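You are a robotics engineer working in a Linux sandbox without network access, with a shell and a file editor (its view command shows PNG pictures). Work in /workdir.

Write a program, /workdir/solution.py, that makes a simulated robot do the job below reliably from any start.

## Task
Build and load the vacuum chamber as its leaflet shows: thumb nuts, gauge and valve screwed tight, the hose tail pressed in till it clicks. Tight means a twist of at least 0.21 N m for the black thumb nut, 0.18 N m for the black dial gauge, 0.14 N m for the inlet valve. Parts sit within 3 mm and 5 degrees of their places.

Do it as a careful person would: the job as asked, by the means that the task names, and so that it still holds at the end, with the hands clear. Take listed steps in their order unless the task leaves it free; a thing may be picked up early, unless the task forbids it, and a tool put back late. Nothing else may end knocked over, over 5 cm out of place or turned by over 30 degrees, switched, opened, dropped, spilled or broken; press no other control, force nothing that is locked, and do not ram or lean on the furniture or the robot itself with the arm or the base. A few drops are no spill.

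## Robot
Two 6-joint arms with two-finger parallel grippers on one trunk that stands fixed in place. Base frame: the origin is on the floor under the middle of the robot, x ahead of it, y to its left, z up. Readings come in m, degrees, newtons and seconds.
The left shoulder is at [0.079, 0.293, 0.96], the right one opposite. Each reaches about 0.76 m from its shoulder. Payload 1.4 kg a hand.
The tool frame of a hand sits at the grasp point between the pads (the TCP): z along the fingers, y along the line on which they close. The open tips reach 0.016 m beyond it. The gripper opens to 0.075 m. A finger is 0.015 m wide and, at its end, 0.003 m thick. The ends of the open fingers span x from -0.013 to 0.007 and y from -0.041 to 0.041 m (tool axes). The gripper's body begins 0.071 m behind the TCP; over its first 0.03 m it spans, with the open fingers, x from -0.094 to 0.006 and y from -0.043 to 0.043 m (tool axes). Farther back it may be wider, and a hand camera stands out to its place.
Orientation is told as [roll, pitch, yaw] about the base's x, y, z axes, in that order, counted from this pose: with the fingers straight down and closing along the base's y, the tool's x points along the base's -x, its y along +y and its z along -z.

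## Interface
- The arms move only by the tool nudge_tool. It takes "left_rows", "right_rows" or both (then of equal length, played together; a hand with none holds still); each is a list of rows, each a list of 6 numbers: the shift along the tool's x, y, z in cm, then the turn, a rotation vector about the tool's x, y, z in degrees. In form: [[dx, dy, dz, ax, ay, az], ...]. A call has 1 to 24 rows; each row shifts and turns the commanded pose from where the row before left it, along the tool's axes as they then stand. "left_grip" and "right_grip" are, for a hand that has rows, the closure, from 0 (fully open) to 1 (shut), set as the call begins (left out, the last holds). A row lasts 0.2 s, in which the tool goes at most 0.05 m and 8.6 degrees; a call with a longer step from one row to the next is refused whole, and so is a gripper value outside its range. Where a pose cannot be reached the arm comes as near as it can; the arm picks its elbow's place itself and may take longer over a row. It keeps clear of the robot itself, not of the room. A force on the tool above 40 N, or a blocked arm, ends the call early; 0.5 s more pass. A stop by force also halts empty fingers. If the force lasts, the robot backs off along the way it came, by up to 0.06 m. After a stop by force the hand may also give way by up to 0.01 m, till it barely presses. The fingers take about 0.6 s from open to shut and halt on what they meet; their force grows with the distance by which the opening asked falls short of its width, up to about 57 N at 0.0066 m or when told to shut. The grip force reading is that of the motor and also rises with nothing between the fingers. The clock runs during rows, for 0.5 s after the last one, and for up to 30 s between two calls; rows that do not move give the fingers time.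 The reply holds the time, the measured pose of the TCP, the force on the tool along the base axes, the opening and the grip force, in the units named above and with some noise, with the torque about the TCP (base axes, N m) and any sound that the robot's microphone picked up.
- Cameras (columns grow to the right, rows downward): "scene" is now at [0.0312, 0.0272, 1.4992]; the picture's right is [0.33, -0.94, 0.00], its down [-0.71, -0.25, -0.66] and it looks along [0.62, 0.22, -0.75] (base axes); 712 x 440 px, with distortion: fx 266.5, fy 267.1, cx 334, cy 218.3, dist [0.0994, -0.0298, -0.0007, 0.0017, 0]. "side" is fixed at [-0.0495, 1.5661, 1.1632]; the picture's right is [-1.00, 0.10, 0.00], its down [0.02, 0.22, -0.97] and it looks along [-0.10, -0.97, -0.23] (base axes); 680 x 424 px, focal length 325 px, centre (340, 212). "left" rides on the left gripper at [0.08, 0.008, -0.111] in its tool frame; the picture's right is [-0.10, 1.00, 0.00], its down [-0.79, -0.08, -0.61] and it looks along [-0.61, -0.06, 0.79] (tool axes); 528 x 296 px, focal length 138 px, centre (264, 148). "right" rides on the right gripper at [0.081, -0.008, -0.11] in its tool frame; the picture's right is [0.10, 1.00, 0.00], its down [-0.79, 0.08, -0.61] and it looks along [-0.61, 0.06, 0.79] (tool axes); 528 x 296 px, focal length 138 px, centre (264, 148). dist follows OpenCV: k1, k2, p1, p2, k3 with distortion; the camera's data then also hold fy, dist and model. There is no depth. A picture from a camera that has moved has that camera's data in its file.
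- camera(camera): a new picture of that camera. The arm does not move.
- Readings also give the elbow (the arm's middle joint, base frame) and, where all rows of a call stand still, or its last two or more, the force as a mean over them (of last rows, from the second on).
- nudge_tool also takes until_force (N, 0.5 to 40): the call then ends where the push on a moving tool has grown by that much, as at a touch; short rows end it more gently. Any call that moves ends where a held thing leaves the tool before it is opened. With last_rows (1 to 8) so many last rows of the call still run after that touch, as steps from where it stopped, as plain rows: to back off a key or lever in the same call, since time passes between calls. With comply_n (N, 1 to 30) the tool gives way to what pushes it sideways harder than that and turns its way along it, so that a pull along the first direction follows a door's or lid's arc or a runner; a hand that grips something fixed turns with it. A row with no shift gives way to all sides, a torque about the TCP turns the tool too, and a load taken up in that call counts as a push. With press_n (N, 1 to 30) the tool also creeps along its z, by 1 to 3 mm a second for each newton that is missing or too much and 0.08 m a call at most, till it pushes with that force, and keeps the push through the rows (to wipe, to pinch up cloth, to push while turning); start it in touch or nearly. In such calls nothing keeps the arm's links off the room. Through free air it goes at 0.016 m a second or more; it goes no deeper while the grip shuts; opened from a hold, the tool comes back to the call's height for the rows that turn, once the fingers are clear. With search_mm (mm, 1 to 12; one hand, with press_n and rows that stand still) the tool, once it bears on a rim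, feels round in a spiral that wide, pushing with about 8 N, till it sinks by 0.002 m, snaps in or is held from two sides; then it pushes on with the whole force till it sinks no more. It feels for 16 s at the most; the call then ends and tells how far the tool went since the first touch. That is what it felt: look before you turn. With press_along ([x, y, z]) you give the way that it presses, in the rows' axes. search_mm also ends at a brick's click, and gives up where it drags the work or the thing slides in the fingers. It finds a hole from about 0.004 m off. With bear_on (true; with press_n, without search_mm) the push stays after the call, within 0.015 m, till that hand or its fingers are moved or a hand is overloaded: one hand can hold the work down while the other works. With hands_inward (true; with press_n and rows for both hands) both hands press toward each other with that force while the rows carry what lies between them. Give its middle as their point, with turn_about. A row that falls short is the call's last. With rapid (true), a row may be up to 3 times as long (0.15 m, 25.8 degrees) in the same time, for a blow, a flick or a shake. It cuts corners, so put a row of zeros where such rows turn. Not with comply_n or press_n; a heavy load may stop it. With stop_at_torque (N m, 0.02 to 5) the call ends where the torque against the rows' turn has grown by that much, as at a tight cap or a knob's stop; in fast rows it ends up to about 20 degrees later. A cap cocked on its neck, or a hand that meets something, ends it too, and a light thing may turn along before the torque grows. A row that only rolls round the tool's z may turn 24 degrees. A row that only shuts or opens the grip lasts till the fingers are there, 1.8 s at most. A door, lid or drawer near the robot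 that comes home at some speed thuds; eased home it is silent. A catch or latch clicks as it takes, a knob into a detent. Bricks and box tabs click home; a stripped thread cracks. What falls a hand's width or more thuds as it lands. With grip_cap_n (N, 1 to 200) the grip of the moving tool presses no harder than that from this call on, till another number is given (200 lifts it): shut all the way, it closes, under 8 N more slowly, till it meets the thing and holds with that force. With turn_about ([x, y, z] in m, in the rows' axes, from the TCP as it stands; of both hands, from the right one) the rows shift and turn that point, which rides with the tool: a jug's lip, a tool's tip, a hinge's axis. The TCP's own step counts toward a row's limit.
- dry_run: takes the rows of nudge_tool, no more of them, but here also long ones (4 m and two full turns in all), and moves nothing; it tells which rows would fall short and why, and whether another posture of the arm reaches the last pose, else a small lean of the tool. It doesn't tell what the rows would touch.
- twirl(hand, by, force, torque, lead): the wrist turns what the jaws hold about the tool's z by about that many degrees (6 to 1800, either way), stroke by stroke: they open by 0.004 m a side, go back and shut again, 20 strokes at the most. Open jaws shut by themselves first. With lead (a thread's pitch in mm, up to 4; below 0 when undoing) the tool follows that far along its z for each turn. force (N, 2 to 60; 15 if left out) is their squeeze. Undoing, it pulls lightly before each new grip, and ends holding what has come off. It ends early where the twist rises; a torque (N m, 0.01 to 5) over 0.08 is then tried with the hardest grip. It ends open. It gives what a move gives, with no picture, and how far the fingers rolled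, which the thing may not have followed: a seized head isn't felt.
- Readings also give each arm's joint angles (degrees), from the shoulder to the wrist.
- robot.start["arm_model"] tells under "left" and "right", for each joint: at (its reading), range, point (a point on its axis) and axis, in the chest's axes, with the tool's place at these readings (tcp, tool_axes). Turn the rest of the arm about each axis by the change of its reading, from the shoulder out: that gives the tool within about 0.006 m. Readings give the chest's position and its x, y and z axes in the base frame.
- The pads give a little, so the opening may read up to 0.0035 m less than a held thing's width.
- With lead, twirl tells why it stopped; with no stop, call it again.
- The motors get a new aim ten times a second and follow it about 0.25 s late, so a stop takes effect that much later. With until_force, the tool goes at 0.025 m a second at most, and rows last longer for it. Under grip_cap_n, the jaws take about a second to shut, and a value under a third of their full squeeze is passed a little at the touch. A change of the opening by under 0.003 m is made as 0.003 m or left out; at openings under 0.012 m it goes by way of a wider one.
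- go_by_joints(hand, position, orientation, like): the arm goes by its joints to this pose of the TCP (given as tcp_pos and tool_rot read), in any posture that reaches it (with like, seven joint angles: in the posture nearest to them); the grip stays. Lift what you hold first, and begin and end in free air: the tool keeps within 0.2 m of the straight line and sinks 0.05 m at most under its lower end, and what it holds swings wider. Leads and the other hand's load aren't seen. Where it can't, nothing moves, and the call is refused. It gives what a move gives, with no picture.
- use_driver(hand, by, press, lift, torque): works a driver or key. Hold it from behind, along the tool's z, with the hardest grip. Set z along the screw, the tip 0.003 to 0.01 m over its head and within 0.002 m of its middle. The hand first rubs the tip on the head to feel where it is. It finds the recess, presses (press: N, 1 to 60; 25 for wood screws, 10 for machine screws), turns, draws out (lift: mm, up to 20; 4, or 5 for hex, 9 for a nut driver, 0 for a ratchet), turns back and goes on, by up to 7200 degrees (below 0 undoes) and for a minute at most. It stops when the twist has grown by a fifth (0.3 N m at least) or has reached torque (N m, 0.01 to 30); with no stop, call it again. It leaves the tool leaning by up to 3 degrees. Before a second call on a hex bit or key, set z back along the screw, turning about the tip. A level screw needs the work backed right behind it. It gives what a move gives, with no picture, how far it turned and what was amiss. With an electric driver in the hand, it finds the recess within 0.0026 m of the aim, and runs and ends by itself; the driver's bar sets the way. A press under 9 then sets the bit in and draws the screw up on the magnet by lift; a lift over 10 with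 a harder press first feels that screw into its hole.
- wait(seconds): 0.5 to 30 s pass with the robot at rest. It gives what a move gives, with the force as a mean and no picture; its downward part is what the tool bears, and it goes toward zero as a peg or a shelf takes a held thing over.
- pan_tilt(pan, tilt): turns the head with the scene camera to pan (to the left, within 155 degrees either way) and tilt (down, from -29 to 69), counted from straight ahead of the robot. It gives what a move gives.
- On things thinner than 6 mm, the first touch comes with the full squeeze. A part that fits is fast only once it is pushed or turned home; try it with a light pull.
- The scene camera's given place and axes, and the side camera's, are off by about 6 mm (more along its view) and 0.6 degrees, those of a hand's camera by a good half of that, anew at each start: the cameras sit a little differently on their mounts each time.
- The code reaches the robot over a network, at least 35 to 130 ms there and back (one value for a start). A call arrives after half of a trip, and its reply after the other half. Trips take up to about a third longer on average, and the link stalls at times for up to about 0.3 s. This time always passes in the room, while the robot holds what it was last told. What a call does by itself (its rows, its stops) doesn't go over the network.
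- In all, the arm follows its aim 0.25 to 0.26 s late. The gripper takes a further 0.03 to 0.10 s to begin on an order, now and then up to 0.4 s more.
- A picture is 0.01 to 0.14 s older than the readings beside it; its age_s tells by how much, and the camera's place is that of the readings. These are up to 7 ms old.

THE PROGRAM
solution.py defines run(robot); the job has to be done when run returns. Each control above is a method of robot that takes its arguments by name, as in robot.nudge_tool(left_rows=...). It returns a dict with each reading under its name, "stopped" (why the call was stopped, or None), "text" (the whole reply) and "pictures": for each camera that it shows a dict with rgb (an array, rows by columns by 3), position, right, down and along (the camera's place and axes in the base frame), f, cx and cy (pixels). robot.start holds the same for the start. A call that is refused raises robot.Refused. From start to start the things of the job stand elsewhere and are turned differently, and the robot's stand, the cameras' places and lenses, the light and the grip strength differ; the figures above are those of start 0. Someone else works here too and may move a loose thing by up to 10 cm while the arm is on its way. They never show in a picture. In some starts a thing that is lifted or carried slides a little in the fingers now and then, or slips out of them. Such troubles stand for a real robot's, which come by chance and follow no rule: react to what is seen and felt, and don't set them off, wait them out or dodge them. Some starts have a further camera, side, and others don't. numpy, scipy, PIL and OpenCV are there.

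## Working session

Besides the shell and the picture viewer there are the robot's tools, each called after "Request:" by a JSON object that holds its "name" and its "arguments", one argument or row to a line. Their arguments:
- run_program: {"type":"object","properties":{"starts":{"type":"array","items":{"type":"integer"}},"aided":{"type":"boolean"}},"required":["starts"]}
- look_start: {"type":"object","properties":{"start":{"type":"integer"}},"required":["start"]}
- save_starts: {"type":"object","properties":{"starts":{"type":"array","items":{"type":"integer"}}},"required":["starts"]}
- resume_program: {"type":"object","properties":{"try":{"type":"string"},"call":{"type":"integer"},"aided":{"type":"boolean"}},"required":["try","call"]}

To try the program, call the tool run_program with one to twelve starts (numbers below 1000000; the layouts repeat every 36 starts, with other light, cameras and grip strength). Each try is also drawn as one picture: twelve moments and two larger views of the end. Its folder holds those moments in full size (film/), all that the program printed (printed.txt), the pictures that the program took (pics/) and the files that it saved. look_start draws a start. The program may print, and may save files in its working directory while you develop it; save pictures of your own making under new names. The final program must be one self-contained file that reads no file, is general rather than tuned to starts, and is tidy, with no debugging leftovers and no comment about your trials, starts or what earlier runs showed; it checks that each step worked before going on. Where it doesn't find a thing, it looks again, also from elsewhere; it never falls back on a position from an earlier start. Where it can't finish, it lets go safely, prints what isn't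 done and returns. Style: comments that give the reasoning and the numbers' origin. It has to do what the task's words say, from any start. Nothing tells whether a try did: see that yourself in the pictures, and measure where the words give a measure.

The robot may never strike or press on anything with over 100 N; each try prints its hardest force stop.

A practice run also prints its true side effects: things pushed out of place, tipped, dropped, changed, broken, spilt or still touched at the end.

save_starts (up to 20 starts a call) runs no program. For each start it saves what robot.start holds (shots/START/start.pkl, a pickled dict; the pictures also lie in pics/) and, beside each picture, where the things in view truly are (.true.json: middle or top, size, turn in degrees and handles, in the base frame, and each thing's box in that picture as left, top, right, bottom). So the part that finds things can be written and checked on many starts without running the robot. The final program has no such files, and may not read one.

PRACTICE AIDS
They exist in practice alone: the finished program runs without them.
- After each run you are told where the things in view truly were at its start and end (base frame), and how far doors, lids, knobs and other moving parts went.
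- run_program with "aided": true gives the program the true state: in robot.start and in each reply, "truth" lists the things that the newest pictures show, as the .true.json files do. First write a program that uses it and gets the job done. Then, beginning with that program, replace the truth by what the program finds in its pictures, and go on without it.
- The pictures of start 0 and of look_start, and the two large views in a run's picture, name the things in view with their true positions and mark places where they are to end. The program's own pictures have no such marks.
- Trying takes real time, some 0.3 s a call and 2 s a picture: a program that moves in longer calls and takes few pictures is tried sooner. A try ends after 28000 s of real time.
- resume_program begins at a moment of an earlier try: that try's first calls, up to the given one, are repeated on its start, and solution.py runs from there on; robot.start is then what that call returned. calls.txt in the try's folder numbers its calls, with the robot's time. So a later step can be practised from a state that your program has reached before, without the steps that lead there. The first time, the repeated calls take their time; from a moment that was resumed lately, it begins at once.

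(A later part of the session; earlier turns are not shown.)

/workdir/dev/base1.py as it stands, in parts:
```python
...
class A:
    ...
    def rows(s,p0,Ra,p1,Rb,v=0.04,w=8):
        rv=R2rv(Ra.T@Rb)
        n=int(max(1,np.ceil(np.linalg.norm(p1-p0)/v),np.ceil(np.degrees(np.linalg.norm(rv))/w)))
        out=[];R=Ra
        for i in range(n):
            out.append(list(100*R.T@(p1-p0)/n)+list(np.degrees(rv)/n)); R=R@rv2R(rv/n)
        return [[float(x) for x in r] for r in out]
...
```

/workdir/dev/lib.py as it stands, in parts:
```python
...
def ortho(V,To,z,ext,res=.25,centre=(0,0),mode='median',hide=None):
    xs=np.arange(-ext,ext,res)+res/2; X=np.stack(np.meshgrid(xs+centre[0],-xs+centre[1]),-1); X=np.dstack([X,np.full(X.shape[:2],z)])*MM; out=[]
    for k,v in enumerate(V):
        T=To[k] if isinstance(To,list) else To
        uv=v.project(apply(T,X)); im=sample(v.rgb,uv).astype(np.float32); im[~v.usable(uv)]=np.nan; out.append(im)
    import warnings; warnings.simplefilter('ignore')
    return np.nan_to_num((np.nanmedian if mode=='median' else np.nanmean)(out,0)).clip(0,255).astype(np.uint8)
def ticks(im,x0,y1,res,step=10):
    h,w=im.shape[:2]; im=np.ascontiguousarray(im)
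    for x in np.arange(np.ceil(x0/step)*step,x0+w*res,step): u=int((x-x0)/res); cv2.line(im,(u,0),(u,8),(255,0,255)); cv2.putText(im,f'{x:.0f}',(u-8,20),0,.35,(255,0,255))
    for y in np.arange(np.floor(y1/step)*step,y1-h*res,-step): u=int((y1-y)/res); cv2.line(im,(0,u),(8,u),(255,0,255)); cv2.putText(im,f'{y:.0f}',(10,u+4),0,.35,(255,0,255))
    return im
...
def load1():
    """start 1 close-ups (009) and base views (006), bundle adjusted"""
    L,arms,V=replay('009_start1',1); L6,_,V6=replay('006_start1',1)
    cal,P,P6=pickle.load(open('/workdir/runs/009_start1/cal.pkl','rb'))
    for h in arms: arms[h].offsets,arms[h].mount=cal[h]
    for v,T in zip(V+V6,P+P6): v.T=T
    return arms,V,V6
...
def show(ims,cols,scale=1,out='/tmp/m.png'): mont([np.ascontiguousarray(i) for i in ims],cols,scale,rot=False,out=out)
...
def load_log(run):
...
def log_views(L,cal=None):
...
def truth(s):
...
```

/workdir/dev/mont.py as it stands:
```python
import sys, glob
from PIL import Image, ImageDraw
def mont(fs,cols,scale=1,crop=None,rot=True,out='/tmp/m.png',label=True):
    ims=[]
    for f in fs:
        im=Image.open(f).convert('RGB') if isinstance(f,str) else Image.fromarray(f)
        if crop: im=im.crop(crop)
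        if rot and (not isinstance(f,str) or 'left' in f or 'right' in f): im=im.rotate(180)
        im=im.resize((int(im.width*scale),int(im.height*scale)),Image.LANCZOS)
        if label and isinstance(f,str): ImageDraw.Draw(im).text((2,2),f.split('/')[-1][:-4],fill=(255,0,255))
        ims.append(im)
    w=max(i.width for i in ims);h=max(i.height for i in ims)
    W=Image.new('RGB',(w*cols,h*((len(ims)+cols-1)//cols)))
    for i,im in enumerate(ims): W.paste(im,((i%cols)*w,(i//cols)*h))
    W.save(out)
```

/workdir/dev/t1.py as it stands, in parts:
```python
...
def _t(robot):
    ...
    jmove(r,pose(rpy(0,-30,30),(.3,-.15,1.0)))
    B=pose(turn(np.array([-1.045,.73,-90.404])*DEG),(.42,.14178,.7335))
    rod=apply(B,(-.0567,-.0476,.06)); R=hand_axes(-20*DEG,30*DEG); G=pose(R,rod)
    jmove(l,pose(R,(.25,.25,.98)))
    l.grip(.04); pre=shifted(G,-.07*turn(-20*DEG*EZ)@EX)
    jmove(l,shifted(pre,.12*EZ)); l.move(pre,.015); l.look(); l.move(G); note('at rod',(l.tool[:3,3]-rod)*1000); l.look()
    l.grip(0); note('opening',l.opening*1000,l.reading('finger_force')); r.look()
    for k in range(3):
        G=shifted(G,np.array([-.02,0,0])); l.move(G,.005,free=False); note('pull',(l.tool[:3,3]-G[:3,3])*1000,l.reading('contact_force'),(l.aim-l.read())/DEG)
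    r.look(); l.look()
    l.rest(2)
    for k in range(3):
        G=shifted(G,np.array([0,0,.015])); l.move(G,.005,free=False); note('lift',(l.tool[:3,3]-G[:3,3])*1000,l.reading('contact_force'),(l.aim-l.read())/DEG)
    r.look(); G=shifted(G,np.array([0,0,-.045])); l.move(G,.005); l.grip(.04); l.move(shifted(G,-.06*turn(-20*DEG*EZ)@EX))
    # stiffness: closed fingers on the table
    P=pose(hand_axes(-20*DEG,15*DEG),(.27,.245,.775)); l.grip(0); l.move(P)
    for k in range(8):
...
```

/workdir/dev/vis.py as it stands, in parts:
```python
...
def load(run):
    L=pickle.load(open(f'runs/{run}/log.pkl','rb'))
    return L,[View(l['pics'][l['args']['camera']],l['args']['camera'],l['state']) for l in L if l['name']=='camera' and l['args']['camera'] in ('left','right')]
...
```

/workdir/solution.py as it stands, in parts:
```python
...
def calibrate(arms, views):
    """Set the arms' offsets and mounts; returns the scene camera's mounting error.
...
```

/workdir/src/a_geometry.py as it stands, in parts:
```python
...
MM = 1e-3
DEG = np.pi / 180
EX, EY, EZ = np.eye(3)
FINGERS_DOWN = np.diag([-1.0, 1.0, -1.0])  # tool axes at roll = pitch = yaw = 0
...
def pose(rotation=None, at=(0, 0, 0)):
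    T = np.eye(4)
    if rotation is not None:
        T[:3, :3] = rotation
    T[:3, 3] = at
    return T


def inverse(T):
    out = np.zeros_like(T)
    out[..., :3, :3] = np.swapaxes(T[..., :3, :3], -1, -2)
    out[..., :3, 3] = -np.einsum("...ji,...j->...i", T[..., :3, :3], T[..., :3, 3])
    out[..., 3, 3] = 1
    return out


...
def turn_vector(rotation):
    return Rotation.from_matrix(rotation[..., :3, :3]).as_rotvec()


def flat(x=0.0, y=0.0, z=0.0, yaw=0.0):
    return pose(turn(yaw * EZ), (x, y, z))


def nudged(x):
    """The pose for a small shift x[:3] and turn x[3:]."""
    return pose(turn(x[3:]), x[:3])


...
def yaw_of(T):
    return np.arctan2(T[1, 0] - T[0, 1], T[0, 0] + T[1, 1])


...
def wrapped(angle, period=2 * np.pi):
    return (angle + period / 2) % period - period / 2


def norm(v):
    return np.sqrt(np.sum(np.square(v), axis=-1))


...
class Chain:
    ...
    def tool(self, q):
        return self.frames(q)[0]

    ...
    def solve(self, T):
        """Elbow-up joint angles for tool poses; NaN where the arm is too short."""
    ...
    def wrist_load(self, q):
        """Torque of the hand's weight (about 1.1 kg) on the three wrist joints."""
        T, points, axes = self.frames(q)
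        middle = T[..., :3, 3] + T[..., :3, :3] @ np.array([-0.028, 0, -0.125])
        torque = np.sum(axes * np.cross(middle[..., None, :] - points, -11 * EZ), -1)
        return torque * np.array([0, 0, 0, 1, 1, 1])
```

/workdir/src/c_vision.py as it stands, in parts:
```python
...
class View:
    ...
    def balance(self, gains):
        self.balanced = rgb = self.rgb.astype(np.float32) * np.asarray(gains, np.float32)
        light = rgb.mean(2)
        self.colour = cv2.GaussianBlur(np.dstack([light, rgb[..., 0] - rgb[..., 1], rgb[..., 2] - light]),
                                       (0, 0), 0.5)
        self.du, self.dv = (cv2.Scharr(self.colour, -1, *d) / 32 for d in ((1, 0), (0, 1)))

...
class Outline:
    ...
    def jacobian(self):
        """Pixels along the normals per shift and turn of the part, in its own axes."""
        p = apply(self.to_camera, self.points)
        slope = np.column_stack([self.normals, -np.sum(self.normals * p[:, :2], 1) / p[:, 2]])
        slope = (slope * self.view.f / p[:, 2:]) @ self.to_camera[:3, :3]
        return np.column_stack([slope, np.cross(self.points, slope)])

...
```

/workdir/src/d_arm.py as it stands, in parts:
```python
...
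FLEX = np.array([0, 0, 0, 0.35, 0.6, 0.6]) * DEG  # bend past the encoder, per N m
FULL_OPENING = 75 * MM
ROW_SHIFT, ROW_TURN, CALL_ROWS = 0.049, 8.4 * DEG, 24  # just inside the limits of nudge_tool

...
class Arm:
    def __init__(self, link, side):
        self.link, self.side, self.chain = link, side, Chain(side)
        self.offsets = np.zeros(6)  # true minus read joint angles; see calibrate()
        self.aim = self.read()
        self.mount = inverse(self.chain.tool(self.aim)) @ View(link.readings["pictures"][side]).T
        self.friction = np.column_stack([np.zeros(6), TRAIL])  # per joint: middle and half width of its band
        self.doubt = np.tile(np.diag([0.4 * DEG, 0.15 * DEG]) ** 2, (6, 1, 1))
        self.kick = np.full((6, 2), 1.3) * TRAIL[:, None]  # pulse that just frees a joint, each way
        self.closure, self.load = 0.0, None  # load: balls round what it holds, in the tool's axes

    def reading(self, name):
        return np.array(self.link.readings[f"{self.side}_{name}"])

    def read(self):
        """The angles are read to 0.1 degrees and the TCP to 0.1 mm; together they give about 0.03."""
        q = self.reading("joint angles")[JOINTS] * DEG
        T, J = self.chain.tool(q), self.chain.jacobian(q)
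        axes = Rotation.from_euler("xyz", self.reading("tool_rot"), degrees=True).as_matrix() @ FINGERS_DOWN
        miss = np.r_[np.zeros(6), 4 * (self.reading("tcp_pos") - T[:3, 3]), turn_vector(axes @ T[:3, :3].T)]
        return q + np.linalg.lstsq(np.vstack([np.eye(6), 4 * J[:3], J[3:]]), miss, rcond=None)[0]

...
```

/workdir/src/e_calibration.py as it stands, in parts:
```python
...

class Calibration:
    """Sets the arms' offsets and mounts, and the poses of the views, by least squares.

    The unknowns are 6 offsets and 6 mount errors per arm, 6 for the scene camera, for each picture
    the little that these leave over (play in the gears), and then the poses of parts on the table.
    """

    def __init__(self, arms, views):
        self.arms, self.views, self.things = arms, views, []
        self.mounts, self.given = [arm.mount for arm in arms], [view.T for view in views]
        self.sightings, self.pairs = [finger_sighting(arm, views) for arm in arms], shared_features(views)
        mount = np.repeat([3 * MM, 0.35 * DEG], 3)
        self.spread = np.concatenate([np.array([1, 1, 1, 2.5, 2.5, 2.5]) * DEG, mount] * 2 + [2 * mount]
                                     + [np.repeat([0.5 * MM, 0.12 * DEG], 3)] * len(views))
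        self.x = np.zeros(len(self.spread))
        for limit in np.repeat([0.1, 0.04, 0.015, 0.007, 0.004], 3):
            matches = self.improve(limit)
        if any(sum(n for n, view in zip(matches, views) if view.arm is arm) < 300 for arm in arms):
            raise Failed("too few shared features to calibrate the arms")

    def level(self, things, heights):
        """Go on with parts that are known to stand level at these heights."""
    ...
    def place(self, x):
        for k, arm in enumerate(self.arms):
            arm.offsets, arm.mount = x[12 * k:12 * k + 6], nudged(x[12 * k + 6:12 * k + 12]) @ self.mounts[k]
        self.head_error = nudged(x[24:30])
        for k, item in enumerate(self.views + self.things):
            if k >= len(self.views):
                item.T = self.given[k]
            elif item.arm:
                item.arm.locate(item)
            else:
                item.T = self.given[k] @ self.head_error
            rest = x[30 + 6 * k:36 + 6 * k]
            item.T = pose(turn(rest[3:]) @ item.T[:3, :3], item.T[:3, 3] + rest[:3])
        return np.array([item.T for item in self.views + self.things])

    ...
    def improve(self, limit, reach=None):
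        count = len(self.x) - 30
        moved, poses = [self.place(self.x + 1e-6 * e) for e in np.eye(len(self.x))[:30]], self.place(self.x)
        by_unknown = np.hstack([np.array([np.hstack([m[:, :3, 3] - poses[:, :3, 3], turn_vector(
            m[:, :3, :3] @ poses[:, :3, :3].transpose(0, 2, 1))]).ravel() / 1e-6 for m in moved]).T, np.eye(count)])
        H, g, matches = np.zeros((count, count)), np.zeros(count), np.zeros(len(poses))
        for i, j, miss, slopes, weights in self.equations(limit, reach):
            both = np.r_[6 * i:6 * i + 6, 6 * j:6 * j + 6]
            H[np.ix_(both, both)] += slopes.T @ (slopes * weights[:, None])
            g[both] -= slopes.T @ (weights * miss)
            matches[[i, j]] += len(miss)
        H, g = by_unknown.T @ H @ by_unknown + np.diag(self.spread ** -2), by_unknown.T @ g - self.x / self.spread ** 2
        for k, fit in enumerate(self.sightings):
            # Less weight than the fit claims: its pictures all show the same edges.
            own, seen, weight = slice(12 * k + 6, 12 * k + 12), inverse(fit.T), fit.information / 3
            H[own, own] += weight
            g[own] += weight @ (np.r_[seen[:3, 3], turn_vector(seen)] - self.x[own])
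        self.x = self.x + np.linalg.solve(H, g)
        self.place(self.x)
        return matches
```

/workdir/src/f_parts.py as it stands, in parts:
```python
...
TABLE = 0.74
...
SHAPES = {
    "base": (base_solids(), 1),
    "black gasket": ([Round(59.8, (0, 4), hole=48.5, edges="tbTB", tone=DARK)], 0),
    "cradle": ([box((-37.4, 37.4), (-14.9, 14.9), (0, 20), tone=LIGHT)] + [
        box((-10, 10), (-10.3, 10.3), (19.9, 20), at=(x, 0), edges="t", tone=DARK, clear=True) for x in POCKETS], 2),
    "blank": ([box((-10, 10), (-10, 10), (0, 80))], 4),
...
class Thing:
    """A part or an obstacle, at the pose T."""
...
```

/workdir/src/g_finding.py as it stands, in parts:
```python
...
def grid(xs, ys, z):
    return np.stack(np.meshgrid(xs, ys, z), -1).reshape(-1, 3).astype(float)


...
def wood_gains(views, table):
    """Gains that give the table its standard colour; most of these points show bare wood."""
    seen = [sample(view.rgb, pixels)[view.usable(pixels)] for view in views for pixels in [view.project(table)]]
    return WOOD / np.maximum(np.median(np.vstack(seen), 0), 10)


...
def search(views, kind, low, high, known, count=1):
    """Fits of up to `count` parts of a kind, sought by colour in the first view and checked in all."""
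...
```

```bash
cd /workdir; cat > /tmp/a.py <<'E'
exec(open('/workdir/dev/lib.py').read())
from scipy.optimize import least_squares
D=pickle.load(open('/tmp/tools.pkl','rb')); rows=[]
for (s,h),(Q,T) in D.items():
    ch=Chain(h)
    def res(x):
        R=ch.tool(Q+x[:6]+FLEX*ch.wrist_load(Q)); return np.r_[((R[:,:3,3]+x[6:]-T[:,:3,3])*1000/.5).ravel(),(turn_vector(inverse(R)@T)/DEG/.15).ravel(),x[:6]/DEG/[1,1,1,3,3,3]]
    r=least_squares(res,np.zeros(9),x_scale=.01); x=r.x
    print(s,h,np.round(x[:6]/DEG,1),np.round(x[6:]*1000,1),'rms',np.sqrt(np.mean(r.fun[:21]**2)).round(2),np.sqrt(np.mean(r.fun[21:42]**2)).round(2)); rows.append((h,x))
for h in ('left','right'):
    X=np.array([x for g,x in rows if g==h]); A=np.c_[X[:,3:6],np.ones(len(X))]; c=np.linalg.lstsq(A,X[:,6:],rcond=None)[0]; print(h); print(c*1000); print((X[:,6:]-A@c).std(0)*1000, X[:,:6].mean(0)/DEG,X[:,:6].std(0)/DEG)
    ch=Chain(h); print(ch.jacobian(ch.solve(pose(FINGERS_DOWN,(.4,.3*ch.sign,.85))))[:3].T*1000)
E
python /tmp/a.py
```

```text
0 left [ 0.4  0.5 -0.6 -2.5  2.3  2. ] [-11.4  -1.3   3.3] rms 0.45 0.55
0 right [-0.6  0.4  0.3  1.4 -0.9  0. ] [ 9.4 -0.7  2.8] rms 0.59 0.91
2 left [-0.4  0.5 -0.4 -0.7 -0.2  2.5] [-2.7  0.2  4.6] rms 0.37 0.41
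2 right [ 0.2  0.7 -0.4  0.6  1.1 -0.5] [4.3 0.3 6.3] rms 0.51 0.72
3 left [-0.2  0.2 -0.1 -1.   0.3  1.8] [-4.5 -0.2  3.6] rms 0.37 0.48
3 right [ 0.1  0.3 -0.2 -0.9  0.8 -1.6] [-4.3  0.1  4. ] rms 0.32 0.37
6 left [-0.7  0.1 -0.7 -4.3 -2.5  2.4] [-20.3   4.4   0.5] rms 0.55 0.68
6 right [-0.4  0.4  0.1  0.3 -0.2 -3.3] [0.9 3.7 3.3] rms 0.36 0.42
8 left [-0.1  0.2 -0.2  0.9  0.5 -1.5] [ 3.  -2.7  2. ] rms 0.45 0.46
8 right [-0.4  0.2  0.2  0.6 -0.9  3.5] [ 3.9 -3.3  2.5] rms 0.49 0.48
10 left [-0.3  0.9 -0.1  3.  -0.2 -3.2] [13.3 -1.8  3.6] rms 0.54 0.54
10 right [ 0.1  0.5 -0.1  1.9  0.2 -1.6] [ 9.2 -1.7  4.4] rms 0.52 0.51
11 left [-0.8  0.1 -0.2 -0.6 -1.6  2.8] [-2.4  1.4  1. ] rms 0.71 0.82
11 right [-1.   0.6  0.3  2.2 -2.5  2.5] [11.3 -0.3  3.7] rms 0.74 0.8
12 left [-0.3  0.5  0.1  2.7 -0.3  2.6] [13.4  0.7  2.5] rms 0.37 0.38
12 right [-0.1  0.4  0.2  2.1  0.5  0.2] [12.   0.5  4.4] rms 0.66 0.93
13 left [-0.5  0.4 -0.6 -3.  -1.3  1.3] [-14.3   1.8   2.7] rms 0.49 0.58
13 right [-0.5  0.5 -0.2 -0.6 -1.2 -0.9] [-2.8  0.7  3.5] rms 0.57 0.79
14 left [-0.3  0.8  0.2  4.1  0.4 -0.1] [20.5 -0.2  3.9] rms 0.6 0.66
14 right [-0.   0.8  0.3  2.8  0.3 -0.7] [15.8  0.2  4.4] rms 0.36 0.48
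left
[[276.495  -5.192   6.247]
 [  3.885 -57.729  32.141]
 [ 17.887  24.045   0.985]
 [ -0.118  -0.493   2.916]]
[0.325 0.719 0.924] [-0.323  0.422 -0.265 -0.152 -0.261  1.045] [0.332 0.265 0.305 2.651 1.26  1.918]
[[   0.    -340.       0.   ]
 [-110.       0.    -320.   ]
 [-338.763    0.    -188.229]
 [-240.3      0.      44.   ]
 [  -0.     166.3      0.   ]
 [  -0.     -44.       0.   ]]
right
[[302.664   0.074  10.302]
 [ 17.72  -29.116  36.499]
 [ 12.117 -45.928   0.498]
 [  0.58   -0.356   3.934]]
[0.812 1.112 0.766] [-0.264  0.483  0.06   1.048 -0.27  -0.223] [0.374 0.189 0.24  1.169 1.041 1.876]
[[  -0.     340.       0.   ]
 [-110.       0.    -320.   ]
 [-338.763    0.    -188.229]
 [-240.3     -0.      44.   ]
 [   0.    -166.3     -0.   ]
 [   0.      44.      -0.   ]]
```

```bash
cd /workdir; python - <<'E'
s=open('src/e_calibration.py').read()
s=s.replace("""    The unknowns are 6 offsets and 6 mount errors per arm, 6 for the scene camera, for each picture
    the little that these leave over (play in the gears), and then the poses of parts on the table.
""","""    The unknowns are, per arm, 6 offsets, 6 mount errors and the shift of its root; 6 for the scene camera;
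    for each picture the little that these leave over (play in the gears); and the poses of parts.
""")
s=s.replace("""        self.spread = np.concatenate([np.array([1, 1, 1, 2.5, 2.5, 2.5]) * DEG, mount] * 2 + [2 * mount]
""","""        joints, root = np.array([0.5, 0.5, 0.4, 2.5, 1.5, 2.5]) * DEG, np.array([1.5, 2.5, 4]) * MM
        self.spread = np.concatenate([joints, mount, root] * 2 + [2 * mount]
""")
s=s.replace("""            arm.offsets, arm.mount = x[12 * k:12 * k + 6], nudged(x[12 * k + 6:12 * k + 12]) @ self.mounts[k]
        self.head_error = nudged(x[24:30])
""","""            arm.offsets, mount, root = np.split(x[15 * k:15 * k + 15], (6, 12))
            arm.mount = nudged(mount) @ self.mounts[k]
            # The fingertips are only millimetres off: the root's place makes up for the wrist's pitch.
            arm.chain.root = arm.as_read.root + root + 0.29 * arm.offsets[3] * EX
        self.head_error = nudged(x[30:SHARED])
""")
s=s.replace("x[30 + 6 * k:36 + 6 * k]","x[SHARED + 6 * k:SHARED + 6 * k + 6]").replace("len(self.x) - 30","len(self.x) - SHARED").replace("[:30]]","[:SHARED]]").replace("slice(12 * k + 6, 12 * k + 12)","slice(15 * k + 6, 15 * k + 12)")
s=s.replace("class Calibration:","SHARED = 36  # unknowns that hold for all pictures\n\n\nclass Calibration:")
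open('src/e_calibration.py','w').write(s)
s=open('src/d_arm.py').read()
s=s.replace("self.link, self.side, self.chain = link, side, Chain(side)","self.link, self.side, self.chain, self.as_read = link, side, Chain(side), Chain(side)")
s=s.replace("T, J = self.chain.tool(q), self.chain.jacobian(q)\n        axes","T, J = self.as_read.tool(q), self.as_read.jacobian(q)\n        axes").replace("see calibrate()","see Calibration")
open('src/d_arm.py','w').write(s)
s=open('dev/lib.py').read()
s=s.replace("        for h in arms: arms[h].offsets,arms[h].mount=cal[h]\n    for l in L:","        for h in arms: arms[h].offsets,arms[h].mount,arms[h].chain.root=cal[h]\n    for l in L:")
open('dev/lib.py','w').write(s)
E
cat > /tmp/a.py <<'E'
exec(open('/workdir/dev/lib.py').read())
import time
for s in map(int,sys.argv[1:]):
    L=load_log(f'011_start{s}'); arms,V=log_views(L); tr=truth(s); V=V[:15]; t=time.time()
    for c in (None,*arms.values()):
        own=[v for v in V if v.arm is c]; g=wood_gains(own,grid(np.arange(.36,.66,.01),np.arange(-.1,.5,.01),.74))
        for v in own: v.balance(g)
    C=Calibration(list(arms.values()),V); t1=time.time()-t
    known=[]; out=[]
    for kind in PAINT:
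        F=search(V,kind,(.2,-.45),(.9,.7),known,3 if kind=='nut' else 1)
        for f in F: known.append(Thing(kind,f.T))
    an=[k for k in known if k.kind not in ('tube','tray')]
    C.level(an,[TABLE+PAINT[k.kind][0]*MM for k in an])
    for kind in PAINT:
        ref=tr.get(kind) or ([sorted(tr['washer'],key=lambda T:T[1,3])[0]@flat(z=-.026)] if kind=='tray' else [])
        f,U=min([(f,U) for U in ref for f in known if f.kind==kind],key=lambda p:norm(p[0].T[:2,3]-p[1][:2,3]))
        d=(f.T[:3,3]-U[:3,3])*1000; sy=SHAPES[kind][1]
        out.append(f"{kind[:5]} {d[0]:.0f},{d[1]:.0f},{d[2]:.1f} {wrapped(yaw_of(f.T)-yaw_of(U),2*np.pi/sy)/DEG if sy else 0:.0f}")
    print(s,' | '.join(out),round(t1),round(time.time()-t)); x=C.x; sp=C.spread
    print('    ',np.round(x[:6]/DEG,1),np.round(x[15:21]/DEG,1),'root',np.round(x[np.r_[12:15,27:30]]*1000,1),'mount',np.round(x[np.r_[6:9,21:24]]*1000,1),'rest',np.sqrt(np.mean((x/sp)[36:126]**2)).round(2))
    pickle.dump(({h:(a.offsets,a.mount,a.chain.root) for h,a in arms.items()},[v.T for v in V],[(k.kind,k.T) for k in known]),open(f'/workdir/runs/011_start{s}/cal2.pkl','wb'))
E
python /tmp/a.py 0 2 3 6 8 > /tmp/o1 & python /tmp/a.py 10 11 12 13 14; wait; cat /tmp/o1
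```

```text
10 base 3,1,0.6 -0 | tray -1,1,-3.3 0 | lid 1,0,-0.8 -0 | red g 2,2,-0.2 0 | black 2,2,0.0 0 | cradl 3,1,0.1 -0 | sinke 2,2,-0.6 0 | tube 0,1,-8.1 0 | nut 2,1,0.5 0 8 17
     [-0.1  0.7 -0.1  3.1 -0.2 -3.2] [-0.   0.4 -0.1  2.   0.2 -1.5] root [ 0.   0.6  2.6 -0.1  0.7  4.1] mount [-1.2 -0.5  6.5  4.7 -0.6 -2.2] rest 0.51
11 base 0,1,0.0 1 | tray -2,1,-1.9 -0 | lid -0,1,-1.0 1 | red g -1,1,-0.3 0 | black -1,1,-0.4 0 | cradl -0,1,0.5 -0 | sinke -0,1,-0.2 0 | tube -3,-0,-5.7 0 | nut -0,1,0.5 0 9 17
     [-0.7  0.3 -0.2 -0.9 -1.7  2.8] [-0.7  0.7  0.1  2.4 -2.6  2.6] root [ 0.2  4.1  3.  -0.3 -4.1  3.7] mount [ 1.3  1.  -1.   1.1  0.1 -3.5] rest 0.6
12 base 3,-2,0.8 -0 | tray -0,1,-5.1 0 | lid 0,-1,-1.2 -0 | red g 1,-1,-0.1 0 | black 1,-1,0.3 0 | cradl 1,-1,0.1 -0 | sinke 1,-1,-0.5 0 | tube -0,0,-7.8 0 | nut 1,-1,-0.3 0 8 17
     [-0.2  0.4  0.1  2.8 -0.3  2.6] [-0.1  0.4 -0.   2.4  0.5  0.3] root [-0.2  1.2  1.9 -0.  -1.3  3.3] mount [ 1.   3.  -0.8  5.  -3.2 -1.2] rest 0.63
13 base -1,-0,0.7 1 | tray -4,-1,-2.5 -0 | lid -2,-1,-0.8 -0 | red g -3,0,-0.0 0 | black -2,0,-0.1 0 | cradl -3,-1,-0.1 1 | sinke -3,-0,0.1 0 | tube -5,-0,-5.3 0 | nut -3,0,-0.2 0 7 17
     [-0.4  0.5 -0.3 -3.5 -1.3  1.3] [-0.2  0.5 -0.1 -0.7 -1.2 -0.8] root [-0.   2.5  5.1 -0.4 -3.6  4.5] mount [-2.6 -1.4  0.7  0.3  0.9 -0.1] rest 0.53
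14 base 2,-1,0.8 1 | tray -1,-0,-1.9 0 | lid -0,-2,-1.1 0 | red g 3,-0,-0.5 0 | black 1,0,-0.3 0 | cradl 2,-1,0.5 -1 | sinke 1,-1,0.0 0 | tube 1,-2,-5.6 0 | nut 1,-1,0.6 0 9 18
     [-0.2  0.5  0.2  4.3  0.4 -0.1] [-0.2  0.6  0.1  3.   0.4 -0.7] root [-0.5 -0.1  2.5 -0.4 -0.1  3.1] mount [ 2.  -5.4 -2.9  0.1  0.2  1.8] rest 0.63
0 base -2,3,0.6 1 | tray -2,5,-6.0 0 | lid -2,4,-1.4 -0 | red g -5,4,-0.3 0 | black -5,4,0.0 0 | cradl -3,4,0.2 0 | sinke -4,3,-0.1 1 | tube -7,5,-7.8 0 | nut -4,4,0.5 0 10 18
     [ 0.2  0.4 -0.2 -3.   2.3  2. ] [-0.3  0.2  0.   1.8 -0.9  0. ] root [-0.4  0.3  5.3  0.   0.3  0.9] mount [ 3.3  2.1 -5.1 -5.9  1.4 -1.8] rest 0.67
2 base -0,-1,0.4 -0 | tray -2,-0,-9.7 -0 | lid -3,-2,-0.9 0 | red g -1,-2,-0.4 0 | black -1,-1,-0.5 0 | cradl -2,-1,0.4 0 | sinke -1,-1,0.1 -0 | tube -5,-1,-10.7 0 | nut -1,-1,-0.2 0 8 17
     [-0.2  0.4 -0.3 -0.8 -0.2  2.5] [ 0.1  0.5 -0.1  0.5  1.1 -0.5] root [ 0.1  0.8  5.2 -0.3 -0.2  6.3] mount [ 1.4 -4.3  0.1  1.4 -3.   4.4] rest 0.51
3 base 1,-1,0.7 -0 | tray -2,-3,-5.9 -1 | lid -1,-2,-0.7 -0 | red g 0,-1,-0.1 0 | black -0,-0,-0.6 0 | cradl -0,-1,0.3 -0 | sinke -0,-0,-0.0 0 | tube -1,-1,-6.1 0 | nut 0,-1,0.1 0 8 17
     [-0.1  0.2 -0.2 -0.9  0.3  1.8] [ 0.   0.2 -0.1 -1.   0.8 -1.5] root [ 0.2  0.3  3.  -0.4 -0.2  4.3] mount [ 2.1  1.7  0.   2.1  3.2 -4.9] rest 0.38
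6 base -1,-1,0.9 -0 | tray -2,-3,-1.4 0 | lid -1,-2,-0.1 1 | red g -3,-1,-0.2 0 | black -3,-2,-0.4 0 | cradl -2,-1,-0.1 1 | sinke -3,-2,-0.5 -0 | tube -3,-3,-5.2 0 | nut -2,-2,0.0 0 9 18
     [-0.8  0.2 -0.4 -4.8 -2.5  2.4] [ 0.   0.3  0.1  0.4 -0.2 -3.2] root [ 0.5  2.7  2.9 -0.6 -2.   3.2] mount [-1.4  5.5 -3.6 -1.2  3.6 -0.2] rest 0.44
8 base 1,2,0.6 0 | tray 0,2,4.0 1 | lid 1,2,-0.7 -0 | red g 1,3,-0.0 0 | black 0,4,0.1 0 | cradl 1,3,0.0 -0 | sinke -0,2,-0.2 -0 | tube -0,2,-4.8 0 | nut 1,2,-0.2 0 9 18
     [-0.   0.2 -0.   0.7  0.4 -1.5] [-0.3  0.3 -0.1  0.8 -0.9  3.5] root [-0.3  0.9  2.9  0.1 -2.   2.4] mount [-4.4  1.   2.6  1.4  1.5 -0. ] rest 0.4
```

```bash
cd /workdir; cat > /tmp/a.py <<'E'
exec(open('/workdir/dev/lib.py').read())
for run in ('011_start0','011_start3'):
  L=load_log(run); arms,V=log_views(L); link=arms['left'].link
  for h,a in arms.items():
    link.readings.update(L[0]['state']); T=a.as_read.tool(a.read()); X=[];Y=[]
    for l in L[1:]:
        if l['name']=='nudge_tool' and h+'_rows' in l['args']:
            for r in l['args'][h+'_rows']: T=T@nudged(np.array(r)*np.repeat([.01,DEG],3))
            link.readings.update(l['state']); q=a.read(); W=np.r_[a.reading('contact_force'),a.reading('moment')]
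            X.append(a.as_read.solve(T)-q); Y.append(a.as_read.jacobian(q).T@W)
    X=np.array(X);Y=np.array(Y)
    print(run,h,[(round(np.polyfit(X[:,j],Y[:,j],1)[0],1),round(np.corrcoef(X[:,j],Y[:,j])[0,1],2)) for j in range(6)])
L=load_log('010_start1')
for l in L[-4:]: print(l['name'],l['reply'].get('text','')[:900]); print([k for k in l['reply']])
E
python /tmp/a.py
```

```text
011_start0 left [(np.float64(-30.3), np.float64(-0.67)), (np.float64(8.2), np.float64(0.29)), (np.float64(-36.5), np.float64(-0.81)), (np.float64(20.2), np.float64(0.59)), (np.float64(7.1), np.float64(0.67)), (np.float64(-8.2), np.float64(-0.87))]
011_start0 right [(np.float64(7.5), np.float64(0.16)), (np.float64(-6.7), np.float64(-0.22)), (np.float64(-61.1), np.float64(-0.69)), (np.float64(10.2), np.float64(0.26)), (np.float64(-5.3), np.float64(-0.11)), (np.float64(4.1), np.float64(0.35))]
011_start3 left [(np.float64(-61.8), np.float64(-0.75)), (np.float64(-20.6), np.float64(-0.51)), (np.float64(-14.9), np.float64(-0.2)), (np.float64(9.7), np.float64(0.11)), (np.float64(1.7), np.float64(0.1)), (np.float64(3.0), np.float64(0.21))]
011_start3 right [(np.float64(-17.3), np.float64(-0.4)), (np.float64(9.5), np.float64(0.31)), (np.float64(-36.7), np.float64(-0.72)), (np.float64(24.2), np.float64(0.76)), (np.float64(2.1), np.float64(0.18)), (np.float64(-8.0), np.float64(-0.81))]
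nudge_tool clock: 35.2
left_tcp_pos: [0.3125, 0.2244, 0.9178]
left_tool_rot: [-0.3, -30.7, -17.3]
left_contact_force: [1.5, -0.8, -0.4]
left_moment: [-0.01, 0.01, 0.01]
left_opening: 0.04
left_finger_force: 0.0
left_joint angles: [16.3, -18.9, 0.0, 137.1, 31.1, 89.2, -0.9]
left_elbow: [-0.0032, 0.318, 1.21]
right_tcp_pos: [0.305, -0.1405, 1.0088]
right_tool_rot: [-1.0, -34.1, 32.9]
right_contact_force: [-0.3, -0.4, -0.6]
right_moment: [-0.01, 0.01, -0.03]
right_opening: 0.075
right_finger_force: 0.0
right_joint angles: [33.8, -17.0, 0.0, 116.3, 46.7, 91.5, 0.8]
right_elbow: [0.0119, -0.3322, 1.2122]
left joints allow a turn about the tool's z of: [120.0, -130.0]
chest position: [-0.0, -0.0001, 0.9599]
chest axes: [[1.0, 0.0, 0.0], [0.0, 1.0, 0.0], [0.0, 0.0, 1.0]]
head pan, tilt: [10.0, 61.8]
['stopped', 'text', 'clock', 'left_tcp_pos', 'left_tool_rot', 'left_contact_force', 'left_moment', 'left_opening', 'left_finger_force', 'left_joint angles', 'left_elbow', 'right_tcp_pos', 'right_tool_rot', 'right_contact_force', 'right_moment', 'right_opening', 'right_finger_force', 'right_joint angles', 'right_elbow', "left joints allow a turn about the tool's z of", 'chest position', 'chest axes', 'head pan, tilt', 'pictures']
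nudge_tool clock: 38.3
left_tcp_pos: [0.3102, 0.2246, 0.7985]
left_tool_rot: [-0.8, -31.3, -17.7]
left_contact_force: [0.1, -0.1, 0.4]
left_moment: [0.03, 0.0, -0.04]
left_opening: 0.04
left_finger_force: 0.0
left_joint angles: [15.9, -0.6, 0.0, 155.9, -6.5, 88.3, -1.5]
left_elbow: [0.076, 0.295, 1.2239]
right_tcp_pos: [0.305, -0.1405, 1.0088]
right_tool_rot: [-1.0, -34.1, 32.9]
right_contact_force: [0.0, -0.4, -0.7]
right_moment: [-0.02, 0.0, 0.01]
right_opening: 0.075
right_finger_force: 0.0
right_joint angles: [33.8, -17.0, 0.0, 116.3, 46.7, 91.5, 0.8]
right_elbow: [0.0119, -0.3322, 1.2122]
left joints allow a turn about the tool's z of: [120.0, -10.0]
chest position: [-0.0, -0.0001, 0.9599]
chest axes: [[1.0, 0.0, 0.0], [0.0, 1.0, 0.0], [0.0, 0.0, 1.0]]
head pan, tilt: [10.0, 61.8]
['stopped', 'text', 'clock', 'left_tcp_pos', 'left_tool_rot', 'left_contact_force', 'left_moment', 'left_opening', 'left_finger_force', 'left_joint angles', 'left_elbow', 'right_tcp_pos', 'right_tool_rot', 'right_contact_force', 'right_moment', 'right_opening', 'right_finger_force', 'right_joint angles', 'right_elbow', "left joints allow a turn about the tool's z of", 'chest position', 'chest axes', 'head pan, tilt', 'pictures']
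camera taken
['stopped', 'text', 'taken', 'pictures']
nudge_tool clock: 40.9
left_tcp_pos: [0.34, 0.218, 0.8013]
left_tool_rot: [-0.1, -29.5, -17.1]
left_contact_force: [1.9, -0.7, 0.6]
left_moment: [-0.03, -0.06, 0.04]
left_opening: 0.04
left_finger_force: 0.0
left_joint angles: [16.2, 5.8, 0.0, 147.1, -2.3, 89.5, -0.8]
left_elbow: [0.1049, 0.2871, 1.223]
right_tcp_pos: [0.3047, -0.1401, 1.0088]
right_tool_rot: [-1.0, -34.1, 32.9]
right_contact_force: [0.3, -0.4, -0.4]
right_moment: [0.02, 0.0, 0.03]
right_opening: 0.075
right_finger_force: 0.0
right_joint angles: [33.9, -17.1, 0.0, 116.3, 46.7, 91.5, 0.8]
right_elbow: [0.0119, -0.3322, 1.2122]
left joints allow a turn about the tool's z of: [120.0, -120.0]
chest position: [-0.0, -0.0001, 0.9599]
chest axes: [[1.0, 0.0, 0.0], [0.0, 1.0, 0.0], [0.0, 0.0, 1.0]]
head pan, tilt: [10.0, 61.8]
stops so far: 1, the hardest at 40 N
stopped in row 9 (left hand): the force on the tool passed its limit at 40 N 
['stopped', 'text', 'clock', 'left_tcp_pos', 'left_tool_rot', 'left_contact_force', 'left_moment', 'left_opening', 'left_finger_force', 'left_joint angles', 'left_elbow', 'right_tcp_pos', 'right_tool_rot', 'right_contact_force', 'right_moment', 'right_opening', 'right_finger_force', 'right_joint angles', 'right_elbow', "left joints allow a turn about the tool's z of", 'chest position', 'chest axes', 'head pan, tilt', 'stops so far', 'stopped in row 9 (left hand)', 'pictures']
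```

```bash
cd /workdir; cat > /tmp/a.py <<'E'
exec(open('/workdir/dev/lib.py').read())
ims=[]
for s in (0,3,8):
    L=load_log(f'011_start{s}'); cal,P,K=pickle.load(open(f'/workdir/runs/011_start{s}/cal2.pkl','rb')); arms,V=log_views(L,cal); V=V[:15]
    for v,T in zip(V,P): v.T=T
    ims.append(ticks(ortho(V[:1],flat(0,0,.74),0,560,1.4,(560,50)),0,610,1.4,100)[:, 100:700])
show(ims,3,1)
E
python /tmp/a.py
```

```text
(no output)
```

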